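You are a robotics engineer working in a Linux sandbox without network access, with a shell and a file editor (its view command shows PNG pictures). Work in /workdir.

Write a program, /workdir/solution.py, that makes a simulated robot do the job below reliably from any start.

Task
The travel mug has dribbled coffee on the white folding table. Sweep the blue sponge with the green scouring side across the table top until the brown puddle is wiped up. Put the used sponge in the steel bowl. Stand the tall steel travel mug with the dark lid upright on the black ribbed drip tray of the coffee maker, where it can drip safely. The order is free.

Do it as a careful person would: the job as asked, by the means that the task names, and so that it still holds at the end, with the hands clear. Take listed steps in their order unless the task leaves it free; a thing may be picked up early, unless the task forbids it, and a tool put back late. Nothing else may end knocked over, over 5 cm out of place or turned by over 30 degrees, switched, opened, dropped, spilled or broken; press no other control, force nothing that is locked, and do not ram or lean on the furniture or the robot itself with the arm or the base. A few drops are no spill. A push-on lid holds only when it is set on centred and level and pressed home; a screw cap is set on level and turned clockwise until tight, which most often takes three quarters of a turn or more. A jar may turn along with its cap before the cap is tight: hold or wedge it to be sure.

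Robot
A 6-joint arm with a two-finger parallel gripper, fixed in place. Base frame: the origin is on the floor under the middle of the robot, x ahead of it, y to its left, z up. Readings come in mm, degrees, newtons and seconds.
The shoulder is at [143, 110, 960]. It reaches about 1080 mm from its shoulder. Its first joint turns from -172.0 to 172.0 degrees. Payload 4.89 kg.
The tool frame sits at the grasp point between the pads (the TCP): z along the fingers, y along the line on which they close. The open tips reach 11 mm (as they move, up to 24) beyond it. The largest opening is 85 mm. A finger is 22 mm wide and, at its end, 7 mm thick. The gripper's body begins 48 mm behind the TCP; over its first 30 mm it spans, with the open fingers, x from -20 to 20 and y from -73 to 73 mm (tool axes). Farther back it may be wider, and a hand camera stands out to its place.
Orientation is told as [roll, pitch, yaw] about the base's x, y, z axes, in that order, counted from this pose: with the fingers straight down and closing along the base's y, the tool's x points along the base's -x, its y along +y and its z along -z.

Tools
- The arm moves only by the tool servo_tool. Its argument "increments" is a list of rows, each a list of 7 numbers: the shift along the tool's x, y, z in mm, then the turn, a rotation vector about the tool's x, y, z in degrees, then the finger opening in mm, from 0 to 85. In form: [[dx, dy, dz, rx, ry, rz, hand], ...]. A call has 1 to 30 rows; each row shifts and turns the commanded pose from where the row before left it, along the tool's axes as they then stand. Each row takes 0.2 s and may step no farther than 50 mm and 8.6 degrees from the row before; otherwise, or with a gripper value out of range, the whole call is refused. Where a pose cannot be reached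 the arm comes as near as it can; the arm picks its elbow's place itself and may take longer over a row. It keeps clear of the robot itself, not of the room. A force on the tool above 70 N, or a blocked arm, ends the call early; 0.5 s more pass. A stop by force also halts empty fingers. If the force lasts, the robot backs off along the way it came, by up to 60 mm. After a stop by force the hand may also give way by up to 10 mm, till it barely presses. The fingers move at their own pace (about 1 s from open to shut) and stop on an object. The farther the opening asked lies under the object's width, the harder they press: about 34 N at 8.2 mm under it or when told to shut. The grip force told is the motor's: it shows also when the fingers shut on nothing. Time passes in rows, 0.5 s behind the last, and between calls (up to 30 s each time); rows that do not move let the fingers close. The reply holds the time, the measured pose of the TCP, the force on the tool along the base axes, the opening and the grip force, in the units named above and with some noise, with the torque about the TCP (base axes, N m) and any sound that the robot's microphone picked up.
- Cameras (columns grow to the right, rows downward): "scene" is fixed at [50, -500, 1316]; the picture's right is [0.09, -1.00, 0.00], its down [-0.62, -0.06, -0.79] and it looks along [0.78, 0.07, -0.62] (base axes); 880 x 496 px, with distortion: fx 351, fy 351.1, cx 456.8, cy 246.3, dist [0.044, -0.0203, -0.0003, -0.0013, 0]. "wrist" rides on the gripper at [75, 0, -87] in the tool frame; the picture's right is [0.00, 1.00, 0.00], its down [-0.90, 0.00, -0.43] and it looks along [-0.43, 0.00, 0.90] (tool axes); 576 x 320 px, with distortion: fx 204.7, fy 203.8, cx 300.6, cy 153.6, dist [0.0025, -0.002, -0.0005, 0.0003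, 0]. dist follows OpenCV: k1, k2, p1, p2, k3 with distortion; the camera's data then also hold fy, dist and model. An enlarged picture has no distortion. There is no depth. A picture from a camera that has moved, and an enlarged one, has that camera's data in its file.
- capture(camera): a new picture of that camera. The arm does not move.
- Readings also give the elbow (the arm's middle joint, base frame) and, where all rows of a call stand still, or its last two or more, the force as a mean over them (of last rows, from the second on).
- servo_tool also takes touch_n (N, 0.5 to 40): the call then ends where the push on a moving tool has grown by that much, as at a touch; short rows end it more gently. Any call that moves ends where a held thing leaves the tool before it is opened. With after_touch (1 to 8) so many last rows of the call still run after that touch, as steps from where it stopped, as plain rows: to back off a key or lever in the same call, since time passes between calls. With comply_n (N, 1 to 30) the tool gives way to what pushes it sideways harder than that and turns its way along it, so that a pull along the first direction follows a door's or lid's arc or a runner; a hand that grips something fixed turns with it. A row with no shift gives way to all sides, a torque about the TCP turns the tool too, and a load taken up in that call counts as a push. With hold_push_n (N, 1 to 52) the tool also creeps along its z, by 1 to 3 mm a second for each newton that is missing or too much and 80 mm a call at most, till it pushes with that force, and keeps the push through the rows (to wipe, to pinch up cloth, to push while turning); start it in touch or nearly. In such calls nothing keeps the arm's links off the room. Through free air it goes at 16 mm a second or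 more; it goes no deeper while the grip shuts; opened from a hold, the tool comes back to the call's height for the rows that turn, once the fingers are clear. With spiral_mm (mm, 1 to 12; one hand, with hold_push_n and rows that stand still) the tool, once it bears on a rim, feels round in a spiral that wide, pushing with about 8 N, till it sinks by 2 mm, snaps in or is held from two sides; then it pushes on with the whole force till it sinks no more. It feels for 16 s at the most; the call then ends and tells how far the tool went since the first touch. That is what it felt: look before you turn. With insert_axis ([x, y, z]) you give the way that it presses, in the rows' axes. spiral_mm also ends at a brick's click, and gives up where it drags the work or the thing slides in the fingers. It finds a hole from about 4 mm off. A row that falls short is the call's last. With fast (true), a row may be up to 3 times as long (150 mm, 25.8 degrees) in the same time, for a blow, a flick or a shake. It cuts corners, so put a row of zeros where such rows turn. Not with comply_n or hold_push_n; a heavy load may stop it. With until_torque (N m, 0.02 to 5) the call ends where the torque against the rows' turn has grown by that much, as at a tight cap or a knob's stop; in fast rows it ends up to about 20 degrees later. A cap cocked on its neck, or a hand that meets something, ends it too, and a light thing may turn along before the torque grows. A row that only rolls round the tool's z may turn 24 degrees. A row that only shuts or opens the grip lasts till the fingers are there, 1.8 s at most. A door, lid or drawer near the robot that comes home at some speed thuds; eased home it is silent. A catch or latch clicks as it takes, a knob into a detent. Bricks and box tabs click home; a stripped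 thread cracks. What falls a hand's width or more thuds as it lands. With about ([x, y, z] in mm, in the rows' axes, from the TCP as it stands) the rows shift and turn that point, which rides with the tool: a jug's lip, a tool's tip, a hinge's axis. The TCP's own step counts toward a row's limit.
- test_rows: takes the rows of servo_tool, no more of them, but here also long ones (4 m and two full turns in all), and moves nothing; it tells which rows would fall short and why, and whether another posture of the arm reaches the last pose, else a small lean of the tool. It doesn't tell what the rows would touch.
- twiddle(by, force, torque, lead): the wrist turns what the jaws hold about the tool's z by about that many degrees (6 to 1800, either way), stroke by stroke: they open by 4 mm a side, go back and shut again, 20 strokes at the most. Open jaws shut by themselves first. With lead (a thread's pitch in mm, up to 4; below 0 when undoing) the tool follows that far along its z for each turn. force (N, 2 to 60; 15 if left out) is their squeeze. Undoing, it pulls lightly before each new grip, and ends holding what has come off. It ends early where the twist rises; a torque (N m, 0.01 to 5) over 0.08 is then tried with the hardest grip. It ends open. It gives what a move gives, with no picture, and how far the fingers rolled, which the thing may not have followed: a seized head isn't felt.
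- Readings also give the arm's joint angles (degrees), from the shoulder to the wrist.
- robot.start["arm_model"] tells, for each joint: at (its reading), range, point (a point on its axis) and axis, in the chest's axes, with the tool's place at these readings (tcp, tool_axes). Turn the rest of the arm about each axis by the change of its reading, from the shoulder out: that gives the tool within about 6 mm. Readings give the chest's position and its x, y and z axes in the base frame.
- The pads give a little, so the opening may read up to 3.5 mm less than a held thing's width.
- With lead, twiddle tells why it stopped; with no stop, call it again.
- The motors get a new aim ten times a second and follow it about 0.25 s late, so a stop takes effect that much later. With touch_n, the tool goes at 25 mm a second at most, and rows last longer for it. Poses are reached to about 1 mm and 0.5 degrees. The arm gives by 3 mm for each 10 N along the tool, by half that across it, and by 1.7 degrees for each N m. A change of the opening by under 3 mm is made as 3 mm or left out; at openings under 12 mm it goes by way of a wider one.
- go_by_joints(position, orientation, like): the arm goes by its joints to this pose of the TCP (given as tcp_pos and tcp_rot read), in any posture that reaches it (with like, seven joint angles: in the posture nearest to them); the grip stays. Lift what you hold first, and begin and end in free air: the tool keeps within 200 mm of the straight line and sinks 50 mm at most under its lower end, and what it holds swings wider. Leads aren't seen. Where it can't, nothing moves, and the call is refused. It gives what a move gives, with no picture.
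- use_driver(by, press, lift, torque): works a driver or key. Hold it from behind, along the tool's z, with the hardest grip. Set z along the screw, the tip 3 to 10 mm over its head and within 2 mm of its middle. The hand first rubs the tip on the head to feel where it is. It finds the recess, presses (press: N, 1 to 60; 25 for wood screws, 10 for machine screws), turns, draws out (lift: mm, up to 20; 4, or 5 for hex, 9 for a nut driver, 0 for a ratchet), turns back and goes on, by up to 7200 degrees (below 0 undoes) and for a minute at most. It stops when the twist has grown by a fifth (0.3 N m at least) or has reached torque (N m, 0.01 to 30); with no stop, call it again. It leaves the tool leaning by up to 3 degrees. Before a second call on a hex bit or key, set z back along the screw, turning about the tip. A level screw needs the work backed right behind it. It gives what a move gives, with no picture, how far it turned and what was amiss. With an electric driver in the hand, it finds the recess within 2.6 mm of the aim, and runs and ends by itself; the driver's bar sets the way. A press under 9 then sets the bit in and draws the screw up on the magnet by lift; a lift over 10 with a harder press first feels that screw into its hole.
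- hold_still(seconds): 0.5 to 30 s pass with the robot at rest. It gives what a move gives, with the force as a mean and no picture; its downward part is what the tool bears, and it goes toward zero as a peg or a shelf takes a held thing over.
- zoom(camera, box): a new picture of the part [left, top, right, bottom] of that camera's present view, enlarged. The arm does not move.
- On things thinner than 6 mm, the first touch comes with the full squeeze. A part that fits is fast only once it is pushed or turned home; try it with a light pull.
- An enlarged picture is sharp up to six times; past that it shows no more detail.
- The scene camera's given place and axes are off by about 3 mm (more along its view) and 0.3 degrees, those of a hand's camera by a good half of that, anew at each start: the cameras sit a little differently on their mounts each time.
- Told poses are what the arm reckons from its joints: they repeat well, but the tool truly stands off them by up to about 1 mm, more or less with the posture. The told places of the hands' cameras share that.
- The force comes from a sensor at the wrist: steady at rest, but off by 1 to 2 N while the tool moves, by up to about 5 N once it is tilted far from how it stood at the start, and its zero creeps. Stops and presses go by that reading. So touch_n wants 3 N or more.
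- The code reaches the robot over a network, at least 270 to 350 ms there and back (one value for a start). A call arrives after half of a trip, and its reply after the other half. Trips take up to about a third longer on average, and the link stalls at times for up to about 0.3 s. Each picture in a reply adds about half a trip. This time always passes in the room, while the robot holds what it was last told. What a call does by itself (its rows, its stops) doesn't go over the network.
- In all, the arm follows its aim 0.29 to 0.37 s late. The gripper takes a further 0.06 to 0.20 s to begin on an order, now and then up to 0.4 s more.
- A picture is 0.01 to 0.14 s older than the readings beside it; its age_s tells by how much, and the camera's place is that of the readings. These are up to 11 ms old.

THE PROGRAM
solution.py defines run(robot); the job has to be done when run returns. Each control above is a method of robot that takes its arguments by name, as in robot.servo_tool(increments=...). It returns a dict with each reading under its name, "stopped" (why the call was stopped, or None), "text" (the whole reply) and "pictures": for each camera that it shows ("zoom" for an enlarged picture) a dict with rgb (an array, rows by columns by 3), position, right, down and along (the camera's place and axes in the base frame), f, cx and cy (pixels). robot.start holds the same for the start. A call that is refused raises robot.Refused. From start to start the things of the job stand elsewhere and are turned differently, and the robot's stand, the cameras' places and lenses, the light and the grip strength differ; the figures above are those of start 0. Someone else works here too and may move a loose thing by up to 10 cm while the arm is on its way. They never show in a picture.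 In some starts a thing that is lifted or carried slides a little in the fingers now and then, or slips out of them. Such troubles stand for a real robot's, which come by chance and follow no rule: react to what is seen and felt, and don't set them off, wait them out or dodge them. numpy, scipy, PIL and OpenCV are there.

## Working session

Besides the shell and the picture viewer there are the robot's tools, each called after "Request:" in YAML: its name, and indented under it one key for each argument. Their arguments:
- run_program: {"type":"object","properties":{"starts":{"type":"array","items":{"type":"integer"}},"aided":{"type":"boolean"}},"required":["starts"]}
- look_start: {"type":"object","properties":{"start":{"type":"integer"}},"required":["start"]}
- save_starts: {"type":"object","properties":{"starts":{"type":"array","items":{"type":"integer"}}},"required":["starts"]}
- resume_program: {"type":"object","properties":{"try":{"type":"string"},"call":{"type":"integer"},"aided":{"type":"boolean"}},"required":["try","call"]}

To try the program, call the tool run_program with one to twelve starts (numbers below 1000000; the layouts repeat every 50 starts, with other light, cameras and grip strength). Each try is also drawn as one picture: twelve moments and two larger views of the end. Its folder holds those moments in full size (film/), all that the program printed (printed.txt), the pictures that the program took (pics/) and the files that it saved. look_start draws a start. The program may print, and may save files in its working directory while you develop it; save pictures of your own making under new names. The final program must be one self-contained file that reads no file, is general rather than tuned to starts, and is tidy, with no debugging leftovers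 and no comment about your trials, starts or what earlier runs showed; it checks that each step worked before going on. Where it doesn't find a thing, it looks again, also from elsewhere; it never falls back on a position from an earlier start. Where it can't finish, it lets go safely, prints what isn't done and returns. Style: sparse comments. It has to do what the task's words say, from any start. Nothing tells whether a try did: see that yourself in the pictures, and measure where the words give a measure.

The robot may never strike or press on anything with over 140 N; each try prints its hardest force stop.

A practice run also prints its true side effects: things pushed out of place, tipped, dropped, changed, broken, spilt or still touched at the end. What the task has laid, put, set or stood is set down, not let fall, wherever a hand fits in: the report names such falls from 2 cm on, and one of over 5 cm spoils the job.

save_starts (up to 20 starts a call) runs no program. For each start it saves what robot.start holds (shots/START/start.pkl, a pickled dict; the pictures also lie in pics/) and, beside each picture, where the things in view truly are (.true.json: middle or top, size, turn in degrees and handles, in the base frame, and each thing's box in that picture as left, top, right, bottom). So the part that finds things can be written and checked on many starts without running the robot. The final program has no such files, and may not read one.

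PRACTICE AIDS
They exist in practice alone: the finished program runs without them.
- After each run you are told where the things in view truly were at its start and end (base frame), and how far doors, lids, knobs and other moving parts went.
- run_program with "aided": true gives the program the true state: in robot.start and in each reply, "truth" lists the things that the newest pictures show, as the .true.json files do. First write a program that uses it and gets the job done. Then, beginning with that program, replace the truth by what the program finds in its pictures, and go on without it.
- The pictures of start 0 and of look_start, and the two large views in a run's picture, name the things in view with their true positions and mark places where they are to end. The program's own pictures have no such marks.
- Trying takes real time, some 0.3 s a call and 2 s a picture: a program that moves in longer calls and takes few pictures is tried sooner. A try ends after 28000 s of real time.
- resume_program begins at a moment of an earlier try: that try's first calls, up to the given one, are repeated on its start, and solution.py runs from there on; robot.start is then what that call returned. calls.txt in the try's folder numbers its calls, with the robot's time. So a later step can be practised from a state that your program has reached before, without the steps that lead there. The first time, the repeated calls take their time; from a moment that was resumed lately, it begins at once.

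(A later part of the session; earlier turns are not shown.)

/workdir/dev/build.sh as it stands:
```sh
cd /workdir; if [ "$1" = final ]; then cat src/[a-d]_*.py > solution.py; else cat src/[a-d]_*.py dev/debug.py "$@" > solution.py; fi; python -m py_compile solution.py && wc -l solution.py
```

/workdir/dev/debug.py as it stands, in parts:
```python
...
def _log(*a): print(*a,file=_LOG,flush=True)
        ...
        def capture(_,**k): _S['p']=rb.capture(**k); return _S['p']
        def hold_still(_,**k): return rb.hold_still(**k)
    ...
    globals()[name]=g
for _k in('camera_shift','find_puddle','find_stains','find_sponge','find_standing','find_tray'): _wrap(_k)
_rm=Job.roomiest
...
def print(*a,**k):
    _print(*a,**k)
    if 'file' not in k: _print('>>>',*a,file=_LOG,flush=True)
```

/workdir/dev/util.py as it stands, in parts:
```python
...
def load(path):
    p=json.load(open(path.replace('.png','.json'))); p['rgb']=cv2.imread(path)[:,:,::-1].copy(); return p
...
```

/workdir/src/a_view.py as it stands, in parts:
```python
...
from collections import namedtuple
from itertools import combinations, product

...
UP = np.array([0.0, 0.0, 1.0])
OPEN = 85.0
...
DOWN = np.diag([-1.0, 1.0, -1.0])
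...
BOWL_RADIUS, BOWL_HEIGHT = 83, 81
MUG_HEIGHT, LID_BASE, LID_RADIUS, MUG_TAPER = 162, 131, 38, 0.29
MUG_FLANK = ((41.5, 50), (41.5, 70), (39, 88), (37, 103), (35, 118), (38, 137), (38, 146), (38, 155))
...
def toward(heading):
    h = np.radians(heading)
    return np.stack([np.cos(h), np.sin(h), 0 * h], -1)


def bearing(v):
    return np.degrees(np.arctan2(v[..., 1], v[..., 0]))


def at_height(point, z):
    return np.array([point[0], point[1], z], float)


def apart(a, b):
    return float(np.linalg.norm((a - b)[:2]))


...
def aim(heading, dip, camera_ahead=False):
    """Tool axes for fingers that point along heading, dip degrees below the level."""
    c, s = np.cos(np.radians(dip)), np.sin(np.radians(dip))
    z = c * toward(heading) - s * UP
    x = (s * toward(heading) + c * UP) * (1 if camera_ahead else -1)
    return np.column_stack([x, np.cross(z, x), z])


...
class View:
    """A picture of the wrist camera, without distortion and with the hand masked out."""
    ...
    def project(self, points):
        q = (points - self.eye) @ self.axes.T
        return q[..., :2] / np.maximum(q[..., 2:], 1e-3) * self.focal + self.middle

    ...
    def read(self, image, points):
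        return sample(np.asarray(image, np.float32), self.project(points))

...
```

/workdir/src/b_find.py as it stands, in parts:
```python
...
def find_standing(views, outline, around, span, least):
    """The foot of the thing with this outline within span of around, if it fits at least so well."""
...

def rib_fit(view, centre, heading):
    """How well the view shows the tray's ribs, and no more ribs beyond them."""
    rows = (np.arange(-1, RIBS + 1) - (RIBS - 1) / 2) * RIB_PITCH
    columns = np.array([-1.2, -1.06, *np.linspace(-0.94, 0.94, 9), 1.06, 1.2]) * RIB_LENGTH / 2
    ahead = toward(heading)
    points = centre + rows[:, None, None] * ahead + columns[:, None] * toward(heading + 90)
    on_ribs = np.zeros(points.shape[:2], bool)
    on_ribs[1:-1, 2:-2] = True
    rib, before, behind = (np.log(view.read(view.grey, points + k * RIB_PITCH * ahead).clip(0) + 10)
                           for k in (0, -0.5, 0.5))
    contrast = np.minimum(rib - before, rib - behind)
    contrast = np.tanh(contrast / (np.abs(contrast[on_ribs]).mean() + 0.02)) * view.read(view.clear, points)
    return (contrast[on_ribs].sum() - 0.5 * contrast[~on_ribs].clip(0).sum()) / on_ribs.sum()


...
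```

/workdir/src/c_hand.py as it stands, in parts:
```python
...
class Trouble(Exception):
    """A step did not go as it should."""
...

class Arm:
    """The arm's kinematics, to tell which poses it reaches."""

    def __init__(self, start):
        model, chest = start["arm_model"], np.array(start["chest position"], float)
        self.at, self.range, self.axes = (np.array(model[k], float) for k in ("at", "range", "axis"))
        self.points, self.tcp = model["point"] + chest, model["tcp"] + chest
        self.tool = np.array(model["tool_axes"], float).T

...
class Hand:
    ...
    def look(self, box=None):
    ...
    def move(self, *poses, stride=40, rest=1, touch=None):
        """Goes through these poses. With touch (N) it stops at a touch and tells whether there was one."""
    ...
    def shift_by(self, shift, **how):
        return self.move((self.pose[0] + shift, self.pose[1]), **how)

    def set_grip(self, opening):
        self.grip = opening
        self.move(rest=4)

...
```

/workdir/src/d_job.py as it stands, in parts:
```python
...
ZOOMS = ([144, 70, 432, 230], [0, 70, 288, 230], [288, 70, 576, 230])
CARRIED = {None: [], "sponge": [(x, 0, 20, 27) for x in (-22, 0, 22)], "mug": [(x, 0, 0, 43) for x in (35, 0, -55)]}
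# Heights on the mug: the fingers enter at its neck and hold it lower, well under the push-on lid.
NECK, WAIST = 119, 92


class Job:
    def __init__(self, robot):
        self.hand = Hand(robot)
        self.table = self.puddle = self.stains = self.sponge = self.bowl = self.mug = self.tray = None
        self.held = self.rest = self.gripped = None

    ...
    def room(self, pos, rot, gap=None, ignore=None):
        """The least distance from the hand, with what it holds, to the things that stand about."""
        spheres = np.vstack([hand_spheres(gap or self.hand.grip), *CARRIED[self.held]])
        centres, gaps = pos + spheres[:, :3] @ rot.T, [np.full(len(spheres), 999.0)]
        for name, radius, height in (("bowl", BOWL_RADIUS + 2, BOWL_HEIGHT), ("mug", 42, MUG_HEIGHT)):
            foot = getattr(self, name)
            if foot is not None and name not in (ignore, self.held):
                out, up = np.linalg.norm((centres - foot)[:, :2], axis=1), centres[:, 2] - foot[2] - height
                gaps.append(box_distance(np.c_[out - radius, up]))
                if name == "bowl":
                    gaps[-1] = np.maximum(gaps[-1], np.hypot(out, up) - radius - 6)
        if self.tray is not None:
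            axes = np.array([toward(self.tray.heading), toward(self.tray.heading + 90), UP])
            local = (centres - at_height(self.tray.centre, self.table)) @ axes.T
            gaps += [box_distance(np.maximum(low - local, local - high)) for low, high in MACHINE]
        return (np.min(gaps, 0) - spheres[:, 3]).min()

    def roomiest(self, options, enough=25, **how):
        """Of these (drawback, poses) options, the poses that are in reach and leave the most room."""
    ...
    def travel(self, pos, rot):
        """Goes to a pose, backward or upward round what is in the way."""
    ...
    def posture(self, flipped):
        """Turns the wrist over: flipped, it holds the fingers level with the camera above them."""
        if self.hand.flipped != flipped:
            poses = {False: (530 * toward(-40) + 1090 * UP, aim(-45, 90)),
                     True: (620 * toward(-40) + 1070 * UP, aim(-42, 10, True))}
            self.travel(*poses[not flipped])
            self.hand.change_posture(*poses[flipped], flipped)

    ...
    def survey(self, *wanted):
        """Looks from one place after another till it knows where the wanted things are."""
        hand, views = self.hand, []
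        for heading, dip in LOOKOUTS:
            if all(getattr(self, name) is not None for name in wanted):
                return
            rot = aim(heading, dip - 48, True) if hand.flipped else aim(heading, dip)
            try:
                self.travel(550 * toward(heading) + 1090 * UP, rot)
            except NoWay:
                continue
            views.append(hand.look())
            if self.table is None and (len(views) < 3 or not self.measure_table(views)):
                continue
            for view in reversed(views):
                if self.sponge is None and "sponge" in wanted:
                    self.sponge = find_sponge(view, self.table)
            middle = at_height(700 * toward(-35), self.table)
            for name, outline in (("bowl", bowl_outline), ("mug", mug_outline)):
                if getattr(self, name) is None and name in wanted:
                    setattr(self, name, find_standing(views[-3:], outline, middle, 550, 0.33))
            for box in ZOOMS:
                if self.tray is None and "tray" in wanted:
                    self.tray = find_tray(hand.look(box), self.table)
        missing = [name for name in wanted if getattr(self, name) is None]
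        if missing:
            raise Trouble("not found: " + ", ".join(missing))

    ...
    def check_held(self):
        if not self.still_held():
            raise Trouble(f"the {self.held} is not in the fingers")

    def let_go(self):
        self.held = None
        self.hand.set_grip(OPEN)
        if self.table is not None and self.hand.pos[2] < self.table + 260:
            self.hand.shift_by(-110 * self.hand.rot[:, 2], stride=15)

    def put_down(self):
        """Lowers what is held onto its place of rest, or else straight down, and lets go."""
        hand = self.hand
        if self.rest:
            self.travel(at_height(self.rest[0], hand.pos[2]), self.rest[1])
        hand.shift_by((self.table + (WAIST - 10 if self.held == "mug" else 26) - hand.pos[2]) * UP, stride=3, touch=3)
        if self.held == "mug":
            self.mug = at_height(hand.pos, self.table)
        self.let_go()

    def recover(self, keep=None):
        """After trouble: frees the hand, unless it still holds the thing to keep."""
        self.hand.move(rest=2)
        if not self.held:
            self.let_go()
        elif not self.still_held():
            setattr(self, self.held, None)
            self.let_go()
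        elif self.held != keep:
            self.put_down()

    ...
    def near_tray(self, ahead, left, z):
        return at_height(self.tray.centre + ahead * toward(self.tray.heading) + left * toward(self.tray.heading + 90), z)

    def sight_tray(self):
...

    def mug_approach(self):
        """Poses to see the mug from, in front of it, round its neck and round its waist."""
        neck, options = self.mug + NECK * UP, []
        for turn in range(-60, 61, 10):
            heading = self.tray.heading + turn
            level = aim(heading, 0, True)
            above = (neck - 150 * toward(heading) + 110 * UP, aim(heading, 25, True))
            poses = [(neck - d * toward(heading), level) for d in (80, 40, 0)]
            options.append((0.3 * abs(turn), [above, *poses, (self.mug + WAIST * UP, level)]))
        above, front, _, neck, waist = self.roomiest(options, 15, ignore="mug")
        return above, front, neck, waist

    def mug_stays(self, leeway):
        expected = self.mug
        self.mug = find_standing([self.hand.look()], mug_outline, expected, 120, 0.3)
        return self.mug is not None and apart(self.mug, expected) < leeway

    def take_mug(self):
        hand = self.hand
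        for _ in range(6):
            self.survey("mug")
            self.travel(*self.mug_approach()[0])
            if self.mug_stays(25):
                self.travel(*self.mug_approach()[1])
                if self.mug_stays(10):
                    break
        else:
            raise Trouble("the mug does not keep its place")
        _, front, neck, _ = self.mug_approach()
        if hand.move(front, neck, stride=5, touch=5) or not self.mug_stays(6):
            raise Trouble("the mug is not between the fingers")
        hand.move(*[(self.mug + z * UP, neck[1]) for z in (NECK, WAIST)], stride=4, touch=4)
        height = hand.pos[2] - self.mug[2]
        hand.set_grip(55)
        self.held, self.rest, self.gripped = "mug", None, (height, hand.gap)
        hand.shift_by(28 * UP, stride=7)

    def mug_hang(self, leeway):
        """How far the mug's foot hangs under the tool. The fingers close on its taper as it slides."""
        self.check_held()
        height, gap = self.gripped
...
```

View /workdir/runs/014_start57/film.png

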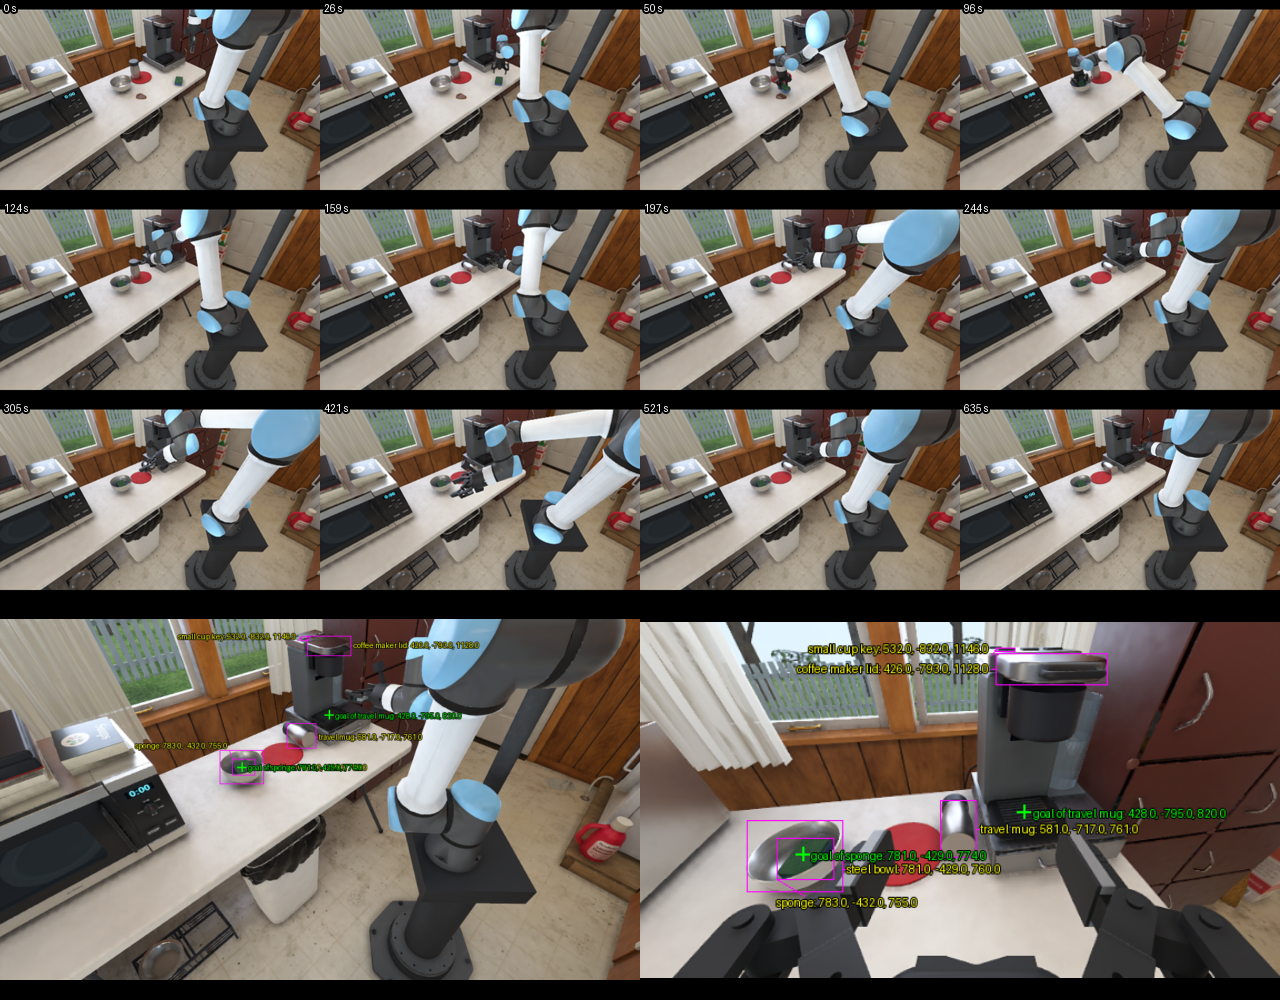

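```bash
cd /workdir; python - <<'E'
import sys; sys.path.insert(0,'dev')
from data import *
V=views('runs/014_start57'); print(list(V)[:18])
ks=[k for k in V if k.startswith('mug_stays')][:2]
print(V[ks[0]].T['travel mug'])
ims=[]
for k in ks:
    v=V[k]; c=np.array(v.T['travel mug']['centre']); foot=at_height(c,726)
    side=toward(bearing(v.eye-foot)+90)
    pts=[foot+s*42*side+z*UP for s in(-1,1) for z in range(0,161,10)]
    ims.append(draw(v,[np.array(pts)],k=3)[:, 500:1300])
cv2.imwrite('/tmp/a.png',np.hstack(ims))
E
for s in 52 57 77 22 68 78; do echo == $s; grep "## sponge\|Trouble" runs/014_start$s/log.txt | sed 's/.*rel//' | tr -s ' ' | tr '\n' ' ' | cut -c1-600; echo; done
```

```text
== 52
 [ 337.7 -338. 371.7]   [-3.1 0.1 22.6]   [-3.3 -0.4 22.4]   [-2.3 0.3 22.5]   [-1.8 -0.5 19. ]   [-1.3 -0.8 16.1]   [-1.8 1.7 15.8]   [-2.6 -0.4 23. ]   [-2.4 -0.6 22.3]   [-3.3 -0.4 22.5]   [-2.8 -0.4 22.6]   [-2.8 0. 22.9]   [-2.5 -0.4 18. ]   [-2.8 0.2 9.7]  >>> Trouble: the mug has slid in the fingers >>> Trouble: the mug does not keep its place >>> Trouble: a pose is out of reach >>> Trouble: a pose is out of reach >>> Trouble: a pose is out of reach >>> Trouble: a pose is out of reach >>> Trouble: a pose is out of reach >>> Trouble: a pose is out of reach 

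== 57
 [-56.1 -96.2 342.1]   [-0.5 -0.2 24.6]   [-0.6 0. 24.7]   [-0.3 -0.4 24. ]   [ 0.1 -0.2 21.7]   [-1.8 -2.1 18.3]   [-0.7 -1.9 18.3]   [-0.4 -0.1 24.1]   [-0.7 0.1 24.7]   [-0.2 0.6 24.7]   [ 0.3 0.1 24.1]   [-0.4 0.8 24.3]   [ 0.1 -0.1 24.3]   [-0.2 -0.3 19.8]   [-0. 0.5 13.9]  >>> Trouble: stopped in row 5: the held thing left the tool; the commanded pose is now the measured one >>> Trouble: not found: mug >>> Trouble: not found: mug >>> Trouble: not found: mug >>> Trouble: not found: mug >>> Trouble: not found: mug >>> Trouble: not found: mug >>> Trouble: not found: mug 

== 77
 [ 190.9 -578.1 381.1]   [-2. 0.4 25. ]   [-1.2 0.8 24.9]   [-1.9 0.6 24.3]   [-1.5 0.8 21.5]   [-0.2 -0.8 18.5]   [-1. 2.4 18.5]   [-1.2 1.2 24. ]   [-1.5 0.7 24.5]   [ 0. -0.2 24.9]   [ 0.1 -0.4 24.7]   [-0.5 0. 24.8]   [-0.6 -0.6 21.5]   [-3.5 -0.3 17.4]  

== 22
 [ 113.9 -377.3 370.7]   [-2.3 1.2 18.7]   [-2.3 1.6 25.7]   [-2.3 0.6 25.7]   [-2.2 1.6 25.3]   [-2.6 0.3 20.1]   [-2. -1.2 15.2]   [-2.3 2.4 17.8]   [-2.4 0.9 24.7]   [-2.6 0.9 25.2]   [-3.2 -0. 24.6]   [-3.7 0.3 24.7]   [-3.6 0.9 25.3]   [-4. 0.2 24.4]   [-3.3 -0.6 19.8]   [-1.6 -2.3 13.3]  

== 68
 [-161.5 -113.6 384.2]   [-0.9 -0.1 21.1]   [-1.2 -0.7 25.7]   [-1.3 -0.4 27. ]   [-1.3 -0.4 26.7]   [-1.3 0.1 24.1]   [-0.1 -1.7 20.8]   [-1.2 1.4 20.4]   [-1.1 -0.2 26.5]   [-1.4 -0.1 26.5]   [-1.2 -0.2 26.7]   [-2.1 -0.6 26.4]   [-2.1 -0. 26.5]   [-1.9 -0.5 23.1]   [-2.5 1.1 19.4]  

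== 78
 [ 126.3 -197. 339. ]   [-0. 0.3 23. ]   [ 0.4 -0.4 22.9]   [ 0.1 -0. 23.4]   [ 0.3 -0.1 19.5]   [ 1. -1.2 16.7]   [ 0.2 2.1 16. ]   [-0.4 -0.3 23.5]   [ 0.2 0.1 23.9]   [ 0.9 -0.1 22.9]   [ 0.5 -0.4 23.3]   [ 0.6 0.2 23.3]   [ 0.9 0.1 23.7]   [-0.1 0.2 18. ]   [ 1.2 -0.1 10.9]  
Traceback (most recent call last):
  File "<stdin>", line 3, in <module>
NameError: name 'views' is not defined
```

View /tmp/a.png

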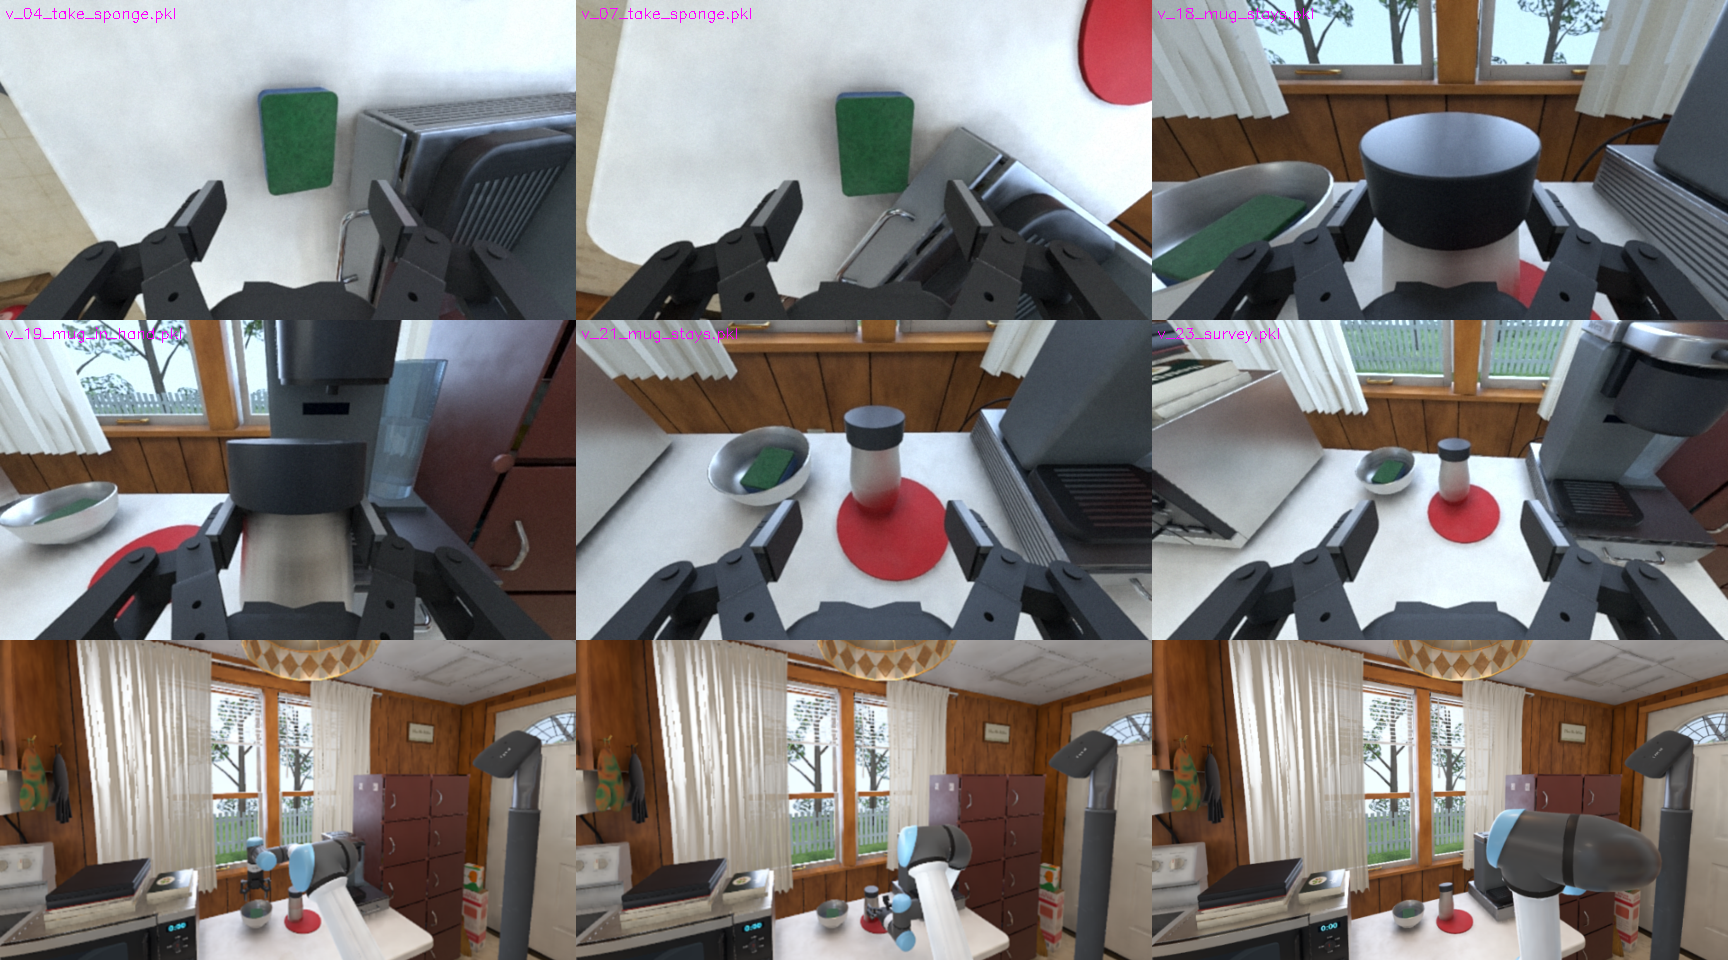

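```bash
cd /workdir; cat > dev/data.py <<'E'
import sys,glob,pickle,json,time; sys.path.insert(0,'/workdir/dev')
import numpy as np, cv2
for f in sorted(glob.glob('/workdir/src/[ab]_*.py')): exec(compile(open(f).read(),f,'exec'))
from util import sheet
np.set_printoptions(precision=1,suppress=True,linewidth=200)
def rot_of(rpy): return Rotation.from_euler('xyz',rpy,degrees=True).as_matrix()@DOWN
def views(d,pat='*'):
    out={}; bal=None; fs=sorted(glob.glob(d+'/v_*.pkl'),key=lambda f:int(f.split('/')[-1].split('_')[1]))
    import fnmatch
    for i,f in enumerate(fs):
        tag=f.split('/')[-1][2:-4]
        if i and not fnmatch.fnmatch(tag,pat): continue
        x=pickle.load(open(f,'rb')); p,T,pos,rot,gap,mount=x[:6]
        v=View(p,np.array(pos),rot_of(rot),gap,mount,bal); bal=v.balance; v.T=T; v.tag=tag
        if fnmatch.fnmatch(tag,pat): out[tag]=v
    return out
def draw(v,pts=(),k=1,gam=1,mask=False):
    im=(255*(v.rgb[:,:,::-1].clip(0,255)/255)**gam).astype(np.uint8)
    if mask: im[v.free<0.5,2]=160
    im=cv2.resize(im,None,fx=k,fy=k,interpolation=cv2.INTER_CUBIC)
    for P in pts:
        for q in v.project(np.reshape(P,(-1,3))): cv2.circle(im,tuple(np.int32(np.round(((q+0.5)*k-0.5).clip(-999,9999)))),1,(0,255,255),-1)
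    return im
E
python - <<'E'
import sys; sys.path.insert(0,'dev')
from data import *
V=list(views('runs/014_start57','*mug_stays').values())[:2]
print(V[0].T['travel mug'])
ims=[]
for v in V:
    c=np.array(v.T['travel mug']['centre']); foot=at_height(c,726)
    d=apart(v.eye,foot); fl=np.degrees(np.arccos(42/d))
    pts=[foot+42*toward(bearing(v.eye-foot)+s*fl)+z*UP for s in(-1,1) for z in range(0,161,10)]
    ims.append(draw(v,[np.array(pts)],k=3)[100:900, 620:1180])
cv2.imwrite('/tmp/a.png',np.hstack(ims))
E
for s in 57 52 77; do grep -n "" runs/014_start$s/calls.txt | sed -n '1,2p' | cut -c1-150; grep -n "touch_n" runs/014_start$s/calls.txt | head -9 | cut -c1-60; done; sed -n 68,84p runs/014_start57/calls.txt | cut -c1-110
```

```text
{'name': 'travel mug', 'centre': [693.0, -594.0, 806.0], 'size': [86.0, 84.0, 160.0], 'yaw': 135.0, 'tilt': 0, 'foot_top_z': [726.0, 886.0]}
1:1 0.2 s test_rows
2:2 3.4 s servo_tool
1:1 0.2 s test_rows
2:2 2.0 s servo_tool
1:1 0.2 s test_rows
2:2 2.2 s servo_tool
68 125.7 s test_rows
69 127.7 s servo_tool
70 129.0 s hold_still
71 129.3 s capture
72 134.8 s servo_tool
73 136.1 s hold_still
74 136.4 s capture
75 139.8 s servo_tool
76 142.1 s servo_tool
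77 144.3 s servo_tool
78 144.6 s test_rows
79 148.1 s servo_tool
80 150.4 s servo_tool
81 152.2 s servo_tool
82 153.7 s servo_tool
83 156.1 s servo_tool
84 158.9 s servo_tool
```

View /tmp/a.png

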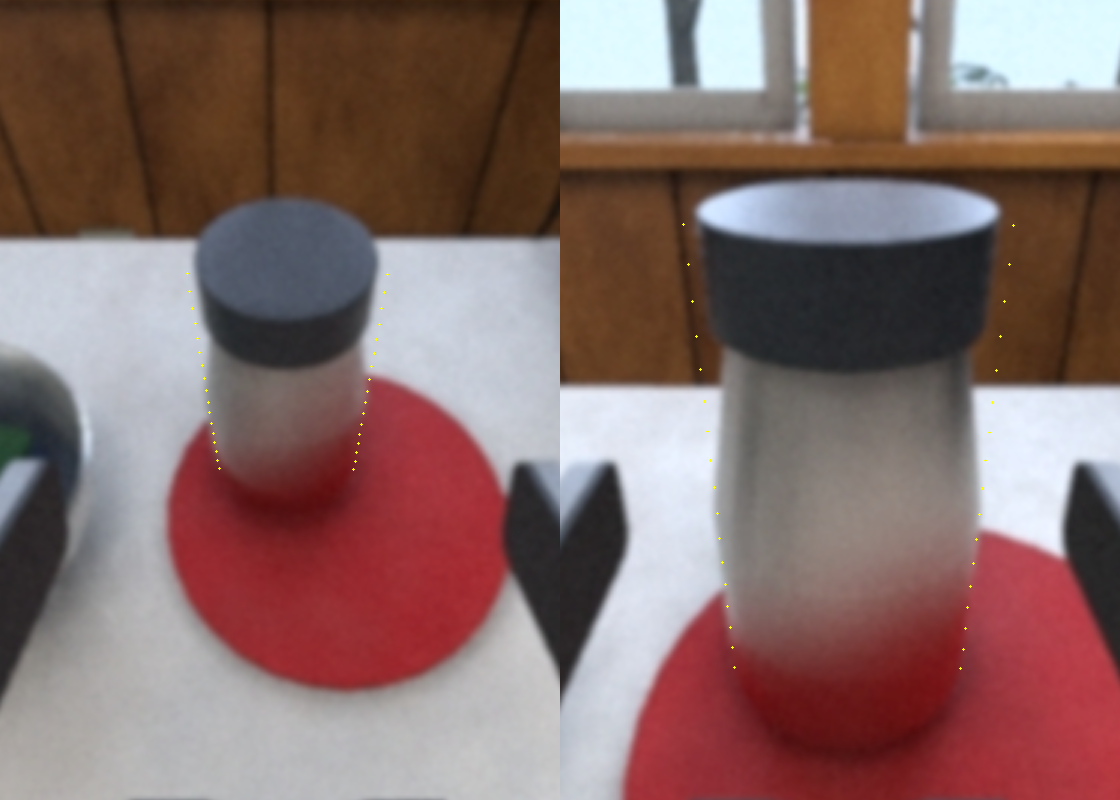

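```bash
cd /workdir; cat > dev/probe.py <<'E'

H=56; DIP=0
def run(robot):
    r=robot.hold_still(seconds=0.5)
    S={'R':Rotation.from_euler("xyz", r["tcp_rot"], degrees=True).as_matrix() @ DOWN,'last':None}
    def go(d,g,n=1,rot=(0,0,0),force=False,**k):
        r=robot.servo_tool(increments=[[*map(float,S['R'].T@np.array(d)/n),*[x/n for x in rot],g]]*n,**k)
        T={t['name']:t for t in r['truth']}; p=np.array(r['tcp_pos']); m=T.get('travel mug')
        rel=np.r_[S['R'].T@(m['centre']-p),m['tilt']] if m else np.zeros(4)
        if force or S['last'] is None or np.abs(rel-S['last']).max()>1.9 or r['stopped']:
            _log(r['time_s'],p,r['wrist_force'],r['finger_gap'],r['gripper_force'],rel,r['stopped']); S['last']=rel
        return r
    go([0,0,-27],85,7,force=True,touch_n=4)
    go([0,0,-20],85,7,force=True,touch_n=4)
    go([0,0,H-72],85,7,force=True,touch_n=4)
    go([0,0,0],55,4,force=True)
    r=robot.capture(camera='wrist'); cv2.imwrite('a.png',r['pictures']['wrist']['rgb'][:,:,::-1])
    go([0,0,28],55,4,force=True)
    go([-200,0,0],55,10,force=True)
    go([0,0,85],55,5,force=True)
    for i in range(40):
        if go(np.array([.7,.7,0])*100*(-1)**i,55,5)['stopped']: break
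    go([0,0,0],55,1,force=True)
    r=robot.capture(camera='wrist'); cv2.imwrite('b.png',r['pictures']['wrist']['rgb'][:,:,::-1])
E
sh dev/build.sh dev/probe.py; for s in 52 77; do grep -B1 -A8 "$(grep -m1 'move stand_mug/take_mug' runs/014_start$s/log.txt | sed 's/.* t \([0-9.]*\).*/ \1 s/')" runs/014_start$s/calls.txt | head -4; done
```

```text
983 solution.py
94 153.8 s capture
95 158.9 s servo_tool
96 160.2 s hold_still
97 160.6 s capture
70 120.6 s capture
71 125.9 s servo_tool
72 127.3 s hold_still
73 127.6 s capture
```

Request:
resume_program:
  try: "runs/014_start57"
  call: 72
  aided: true

```text
start 57: the program ran to its end; ended at 236 s after 51 calls; force stops 0; side effects: travel mug is still touched; picture: runs/015_start57/film.png
truly, at the start (base frame, mm): sponge middle [301.0, -520.0, 736.0]; steel bowl middle [781.0, -429.0, 760.0], turned -49.0 degrees; travel mug middle [693.0, -594.0, 806.0], turned 135.0 degrees; coffee maker drip tray top [428.0, -795.0, 820.0], turned -135.0 degrees; coffee maker lid middle [426.0, -793.0, 1128.0], turned to -0.0 degrees (shut 0.0, open 80.0)
truly, at the end (base frame, mm): sponge middle [783.0, -432.0, 755.0]; steel bowl middle [781.0, -429.0, 760.0], turned -49.0 degrees; travel mug middle [492.0, -592.0, 916.0], turned 135.0 degrees; coffee maker drip tray top [428.0, -795.0, 820.0], turned -135.0 degrees; travel mug lid middle [492.0, -592.0, 984.0], turned 135.0 degrees; silicone trivet middle [651.0, -594.0, 723.0], turned 135.0 degrees; pod coffee maker middle [433.0, -878.0, 971.0], turned -135.0 degrees; coffee maker lid middle [426.0, -793.0, 1128.0], turned to -0.0 degrees (shut 0.0, open 80.0); coffee pod middle [329.0, -831.0, 750.0], turned -151.0 degrees; pod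 drawer middle [413.0, -866.0, 735.0], slid to 0.0 (shut 0.0, open 240.0); pod drawer stand middle [442.0, -894.0, 759.0], turned -135.0 degrees; small cup key middle [532.0, -832.0, 1146.0], slid to -0.0 (shut 0.0, open 2.0); medium cup key middle [499.0, -866.0, 1146.0], slid to -0.0 (shut 0.0, open 2.0); coffee maker power key middle [577.0, -866.0, 1146.0], slid to -0.0 (shut 0.0, open 2.0); large cup key middle [466.0, -899.0, 1146.0], slid to -0.0 (shut 0.0, open 2.0); coffee maker water tank middle [414.0, -984.0, 932.0], turned -135.0 degrees
truly, parts that move: coffee maker lid turns from 0 (shut) to 80 (open) degrees: -0 at the start, -0 to -0 on the way, -0 at the end; small cup key slides from 0 (shut) to 2 (open) mm: -0 at the start, -0 to -0 on the way, -0 at the end; pod drawer slides from 0 (shut) to 240 (open) mm: 0 at the start, 0 to 0 on the way, 0 at the end; microwave start key slides from 0 (shut) to 2 (open) mm: -0 at the start, -0 to -0 on the way, -0 at the end; microwave time dial turns from 0 (shut) to 270 (open) degrees: 0 at the start, 0 to 0 on the way, 0 at the end; microwave stop key slides from 0 (shut) to 2 (open) mm: -0 at the start, -0 to -0 on the way, -0 at the end; medium cup key slides from 0 (shut) to 2 (open) mm: -0 at the start, -0 to -0 on the way, -0 at the end; large cup key slides from 0 (shut) to 2 (open) mm: -0 at the start, -0 to -0 on the way, -0 at the end
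```

```bash
cd /workdir; cat $(ls -d runs/015*)/log.txt
```

```text
138.5 [ 693.2 -594.   818.6] [0.4, 4.9, 1.4] 85.1 0.1 [-12.6   0.1  -0.1   0. ] None
140.9 [ 693.  -594.3  798.7] [1.0, 4.6, 1.5] 85.1 0.0 [ 7.3 -0.2 -0.2  0. ] None
143.3 [ 692.9 -594.   782.5] [0.4, 4.5, 1.4] 85.1 0.1 [23.5 -0.1  0.   0. ] None
145.5 [ 692.8 -593.9  782.3] [0.2, 4.7, 1.3] 81.6 32.0 [23.7 -0.1  0.2  0. ] None
147.9 [ 693.8 -593.7  809.9] [0.8, 4.9, -1.9] 81.6 31.2 [24.1  0.1  0.3  0. ] None
150.9 [ 493.4 -593.7  809.4] [0.6, 4.3, -1.1] 81.6 32.7 [23.6 -0.2  0.6  0. ] None
152.9 [ 493.6 -593.8  894.5] [0.3, 4.3, -1.6] 81.6 31.7 [23.5 -0.1  0.4  0. ] None
155.0 [ 563.3 -523.8  894.6] [0.0, 4.1, -1.4] 81.6 32.0 [21.4  0.3 -1.5  0. ] None
235.2 [ 493.1 -593.7  894.9] [1.2, 4.5, -0.8] 81.6 32.1 [21.1 -0.4 -2.   0. ] None
```

```bash
cd /workdir; python -c "
import cv2,numpy as np
d='runs/015_start57/'; f=cv2.imread(d+'film.png'); print(f.shape)
top=np.hstack([cv2.imread(d+'a.png'),cv2.imread(d+'b.png')])
import glob; fs=sorted(glob.glob(d+'film/*')); print(len(fs),cv2.imread(fs[0]).shape)
bot=np.hstack([cv2.resize(cv2.imread(x),(576,324)) for x in fs[1:3]])
cv2.imwrite('/tmp/a.png',np.vstack([top,bot]))"
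```

```text
(1000, 1280, 3)
12 (400, 640, 3)
```

View /tmp/a.png

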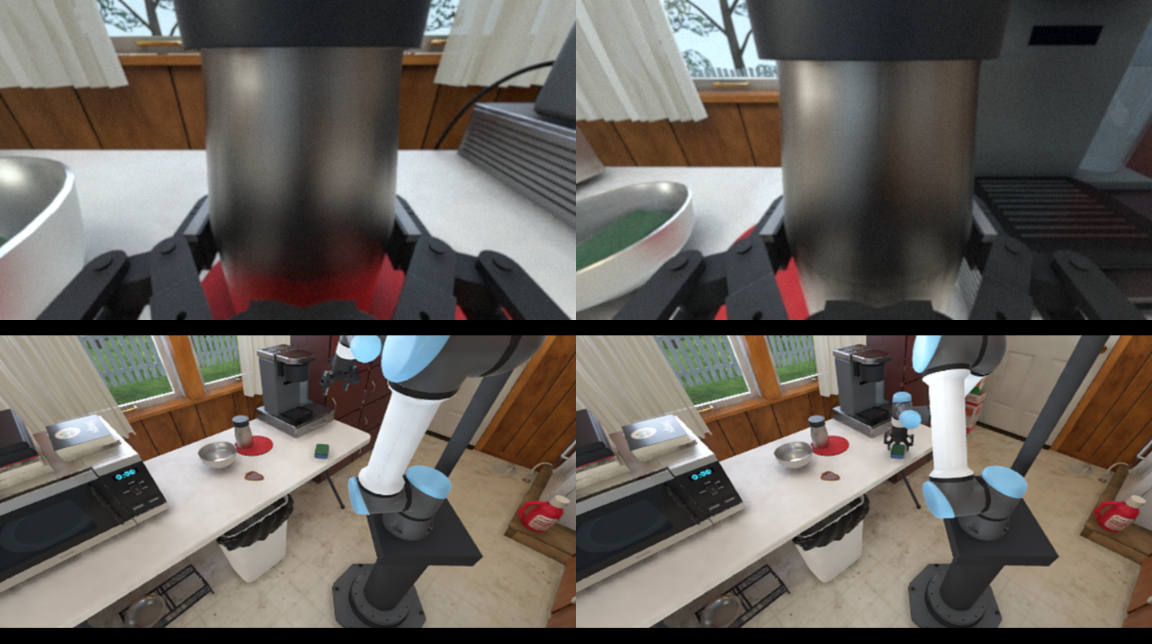

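```bash
cd /workdir; python - <<'E'
def sub(f,a,b):
    s=open(f).read(); assert s.count(a)==1,(f,a,s.count(a)); open(f,'w').write(s.replace(a,b))
A,B,C,D=('src/a_view.py','src/b_find.py','src/c_hand.py','src/d_job.py')
sub(A,'''MUG_HEIGHT, LID_BASE, LID_RADIUS, MUG_TAPER = 162, 131, 38, 0.29''','''MUG_HEIGHT, MUG_RADIUS, LID_BASE, LID_RADIUS = 162, 42, 131, 38''')
sub(B,'''def rib_fit(view''','''def find_hang(view):
    """How far the held mug's foot hangs under the tool, by the dark lid's lower edge."""
    hangs = np.arange(40, 130, 0.5)
    arc = LID_RADIUS * toward(bearing(view.eye - view.tcp) + np.arange(-40, 41, 4))
    edge = view.tcp + arc + (LID_BASE - hangs)[:, None, None] * UP
    below, above = (np.log(view.read(view.grey, edge + z * UP).clip(0) + 10) for z in (-1.2, 1.2))
    contrast = np.median((below - above) * view.read(view.free, edge), 1)
    return hangs[contrast.argmax()] if contrast.max() > 0.1 else None


def rib_fit(view''')
sub(C,'''class Arm:''','''class NotFound(Trouble):
    """A thing does not show from any of the lookouts."""


class Arm:''')
sub(D,'''"mug": [(x, 0, 0, 43) for x in (35, 0, -55)]}
# Heights on the mug: the fingers enter at its neck and hold it lower, well under the push-on lid.
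NECK, WAIST = 119, 92
''','''"mug": [(x, 0, 0, 43) for x in (70, 25, -20)]}
# The mug nearly fills the open fingers. They enter at its neck and go down to the straight belly,
# where it neither squeezes out nor hangs by its push-on lid. They dip to keep the wrist off the table.
NECK, BELLY, MUG_DIP = 119, 54, 5
''')
sub(D,'self.held = self.rest = self.gripped = None','self.held = self.rest = None')
sub(D,'("mug", 42, MUG_HEIGHT)','("mug", MUG_RADIUS, MUG_HEIGHT)')
sub(D,'raise Trouble("not found: "','raise NotFound("not found: "')
s=open(D).read()
a=s.index('    def let_go(self):'); b=s.index('    def recover(self')
s=s[:a]+'''    def let_go(self):
        """Opens the fingers and draws them out from among the things."""
        hand, was_held, self.held = self.hand, self.held, None
        hand.set_grip(OPEN)
        if self.table is not None and hand.pos[2] < self.table + 260:
            if was_held == "mug":
                hand.shift_by(34 * UP - 12 * hand.rot[:, 2], stride=6, rest=0)
            for distance in (100, 60):
                with suppress(NoWay):
                    return hand.shift_by(-distance * hand.rot[:, 2], stride=15)

    def put_down(self):
        """Lowers what is held onto its place of rest, or else straight down, and lets go."""
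        hand = self.hand
        if self.rest:
            self.travel(at_height(self.rest[0], hand.pos[2]), self.rest[1])
        lowest = self.table + (BELLY - 10 if self.held == "mug" else 26)
        hand.shift_by((lowest - hand.pos[2]) * UP, stride=3, touch=3)
        if self.held == "mug":
            self.mug = at_height(hand.pos, self.table)
        self.let_go()

'''+s[b:]
a=s.index('    def mug_approach(self):')
s=s[:a]+'''    def mug_approach(self):
        """Poses to see the mug from, in front of it, and round its neck."""
        neck, options = self.mug + NECK * UP, []
        for turn in range(-60, 61, 10):
            heading = self.tray.heading + turn
            rot = aim(heading, MUG_DIP, True)
            above = (neck - 150 * toward(heading) + 110 * UP, aim(heading, 25, True))
            poses = [(neck - d * toward(heading), rot) for d in (80, 40, 0)]
            options.append((0.3 * abs(turn), [above, *poses, (self.mug + BELLY * UP, rot)]))
        above, front, _, neck, _ = self.roomiest(options, 15, ignore="mug")
        return above, front, neck

    def mug_stays(self, leeway):
        """Looks for the mug again; at its expected place a poorer fit will do, as it may lean."""
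        expected, views = self.mug, [self.hand.look()]
        self.mug = find_standing(views, mug_outline, expected, 120, 0.3)
        if self.mug is None:
            self.mug = find_standing(views, mug_outline, expected, 12, 0.21)
        return self.mug is not None and apart(self.mug, expected) < leeway

    def take_mug(self):
        hand = self.hand
        for _ in range(6):
            self.survey("mug")
            self.travel(*self.mug_approach()[0])
            if self.mug_stays(25):
                self.travel(*self.mug_approach()[1])
                if self.mug_stays(10):
                    break
        else:
            raise Trouble("the mug does not keep its place")
        _, front, neck = self.mug_approach()
        if hand.move(front, neck, stride=5, touch=5) or not self.mug_stays(6):
            raise Trouble("the mug is not between the fingers")
        hand.move(*[(self.mug + z * UP, neck[1]) for z in (NECK, BELLY)], stride=4, touch=4)
        unloaded = hand.force[2]
        hand.set_grip(55)
        self.held, self.rest = "mug", None
        hand.shift_by(24 * UP, stride=6)
        self.check_held()
        if hand.force[2] > unloaded - 1.2:
            raise Trouble("the mug did not come up")

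    def mug_hang(self, leeway):
        """How far the mug's foot hangs under the tool; it may have slid down by leeway."""
        hang = find_hang(self.hand.look())
        self.check_held()
        if hang is None or hang > BELLY + leeway:
            raise Trouble("the mug has slid in the fingers")
        return hang

    def stand_mug(self):
        hand = self.hand
        self.survey("table")
        self.posture(True)
        self.sight_tray()
        self.take_mug()
        rot, top = aim(self.tray.heading, MUG_DIP, True), self.tray.centre[2]
        beside = self.near_tray(-125, 175, hand.pos[2])
        self.travel(beside, rot)
        z = top + self.mug_hang(10) + 20
        self.rest = beside, rot
        hand.move((at_height(beside, z), rot), (self.near_tray(-95, 100, z), rot), stride=20)
        z = top + self.mug_hang(25) + 20
        before, over = (self.near_tray(-95, 100, z), rot), (self.near_tray(-4, 0, z), rot)
        if hand.move(before, over, stride=5, touch=6):
            hand.move(before, stride=10)
            raise Trouble("the mug met something on the way in")
        if not hand.move((at_height(over[0], top + BELLY - 10), rot), stride=2, touch=4):
            hand.move(over, before, stride=10)
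            raise Trouble("the mug did not come to rest on the tray")
        foot = at_height(hand.pos, top)
        self.let_go()
        self.mug = find_standing([hand.look()], mug_outline, foot, 20, 0.18)
        if self.mug is None:
            raise Trouble("the mug does not show upright on the tray")

    # -- the whole

    def persist(self, step, keep=None, patience=8):
        """Tries a step till it works. Between tries the hand is freed of all but the thing to keep."""
        while patience > 0:
            try:
                if self.troubled:
                    self.recover(keep)
                self.troubled = False
                step()
                return True
            except (Trouble, self.hand.robot.Refused) as trouble:
                print("Trouble:", trouble)
                self.troubled = True
                patience -= 3 if isinstance(trouble, NotFound) else 1
        return False

    def stand_clear(self):
        pos, rot = self.hand.pose
        self.travel(at_height(0.2 * pos + 440 * toward(-45), max(pos[2], 1050)), rot)


def run(robot):
    job = Job(robot)
    job.persist(job.look_round, patience=3)
    steps = ((job.wipe, "sponge", "the puddle is not wiped up"),
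             (job.stow_sponge, "sponge", "the sponge is not in the bowl"),
             (job.stand_mug, None, "the mug is not on the drip tray"),
             (job.stand_clear, None, "the hand is not clear"))
    undone = [text for step, keep, text in steps if not job.persist(step, keep)]
    print("Not done: " + "; ".join(undone) if undone else "Done.")
'''
s=s.replace('self.held = self.rest = None','self.held = self.rest = None\n        self.troubled = False')
open(D,'w').write(s)
sub(A,'from itertools','from contextlib import suppress\nfrom itertools')
sub('dev/debug.py',"'find_tray'):","'find_tray','find_hang'):")
E
sh dev/build.sh
cat > /tmp/t.py <<'E'
import pickle,sys,numpy as np,glob,json
for f in sorted(glob.glob('/workdir/src/*.py')): exec(open(f).read())
import types
seen=set()
for k in range(30):
    st=pickle.load(open(f'/workdir/shots/{k}/start.pkl','rb'))
    T=json.load(open(glob.glob(f'/workdir/shots/{k}/**/*scene.true.json',recursive=True)[0])) if glob.glob(f'/workdir/shots/{k}/**/*scene.true.json',recursive=True) else None
    if k==0: print(type(T), str(T)[:300]); break
E
python /tmp/t.py; ls shots/0 pics | head -20
```

```text
999 solution.py
<class 'dict'> {'time_s': 0.0, 'things': [{'name': 'sponge', 'centre': [420.0, -434.0, 736.0], 'corners': [[376.0, -465.0, 723.0], [465.0, -463.0, 737.0], [464.0, -403.0, 723.0], [375.0, -405.0, 723.0]], 'top_z': 752.0, 'box': [417, 341, 458, 398]}, {'name': 'steel bowl', 'centre': [751.0, -137.0, 760.0], 'size': 
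pics:

shots/0:
pics
start.pkl
```

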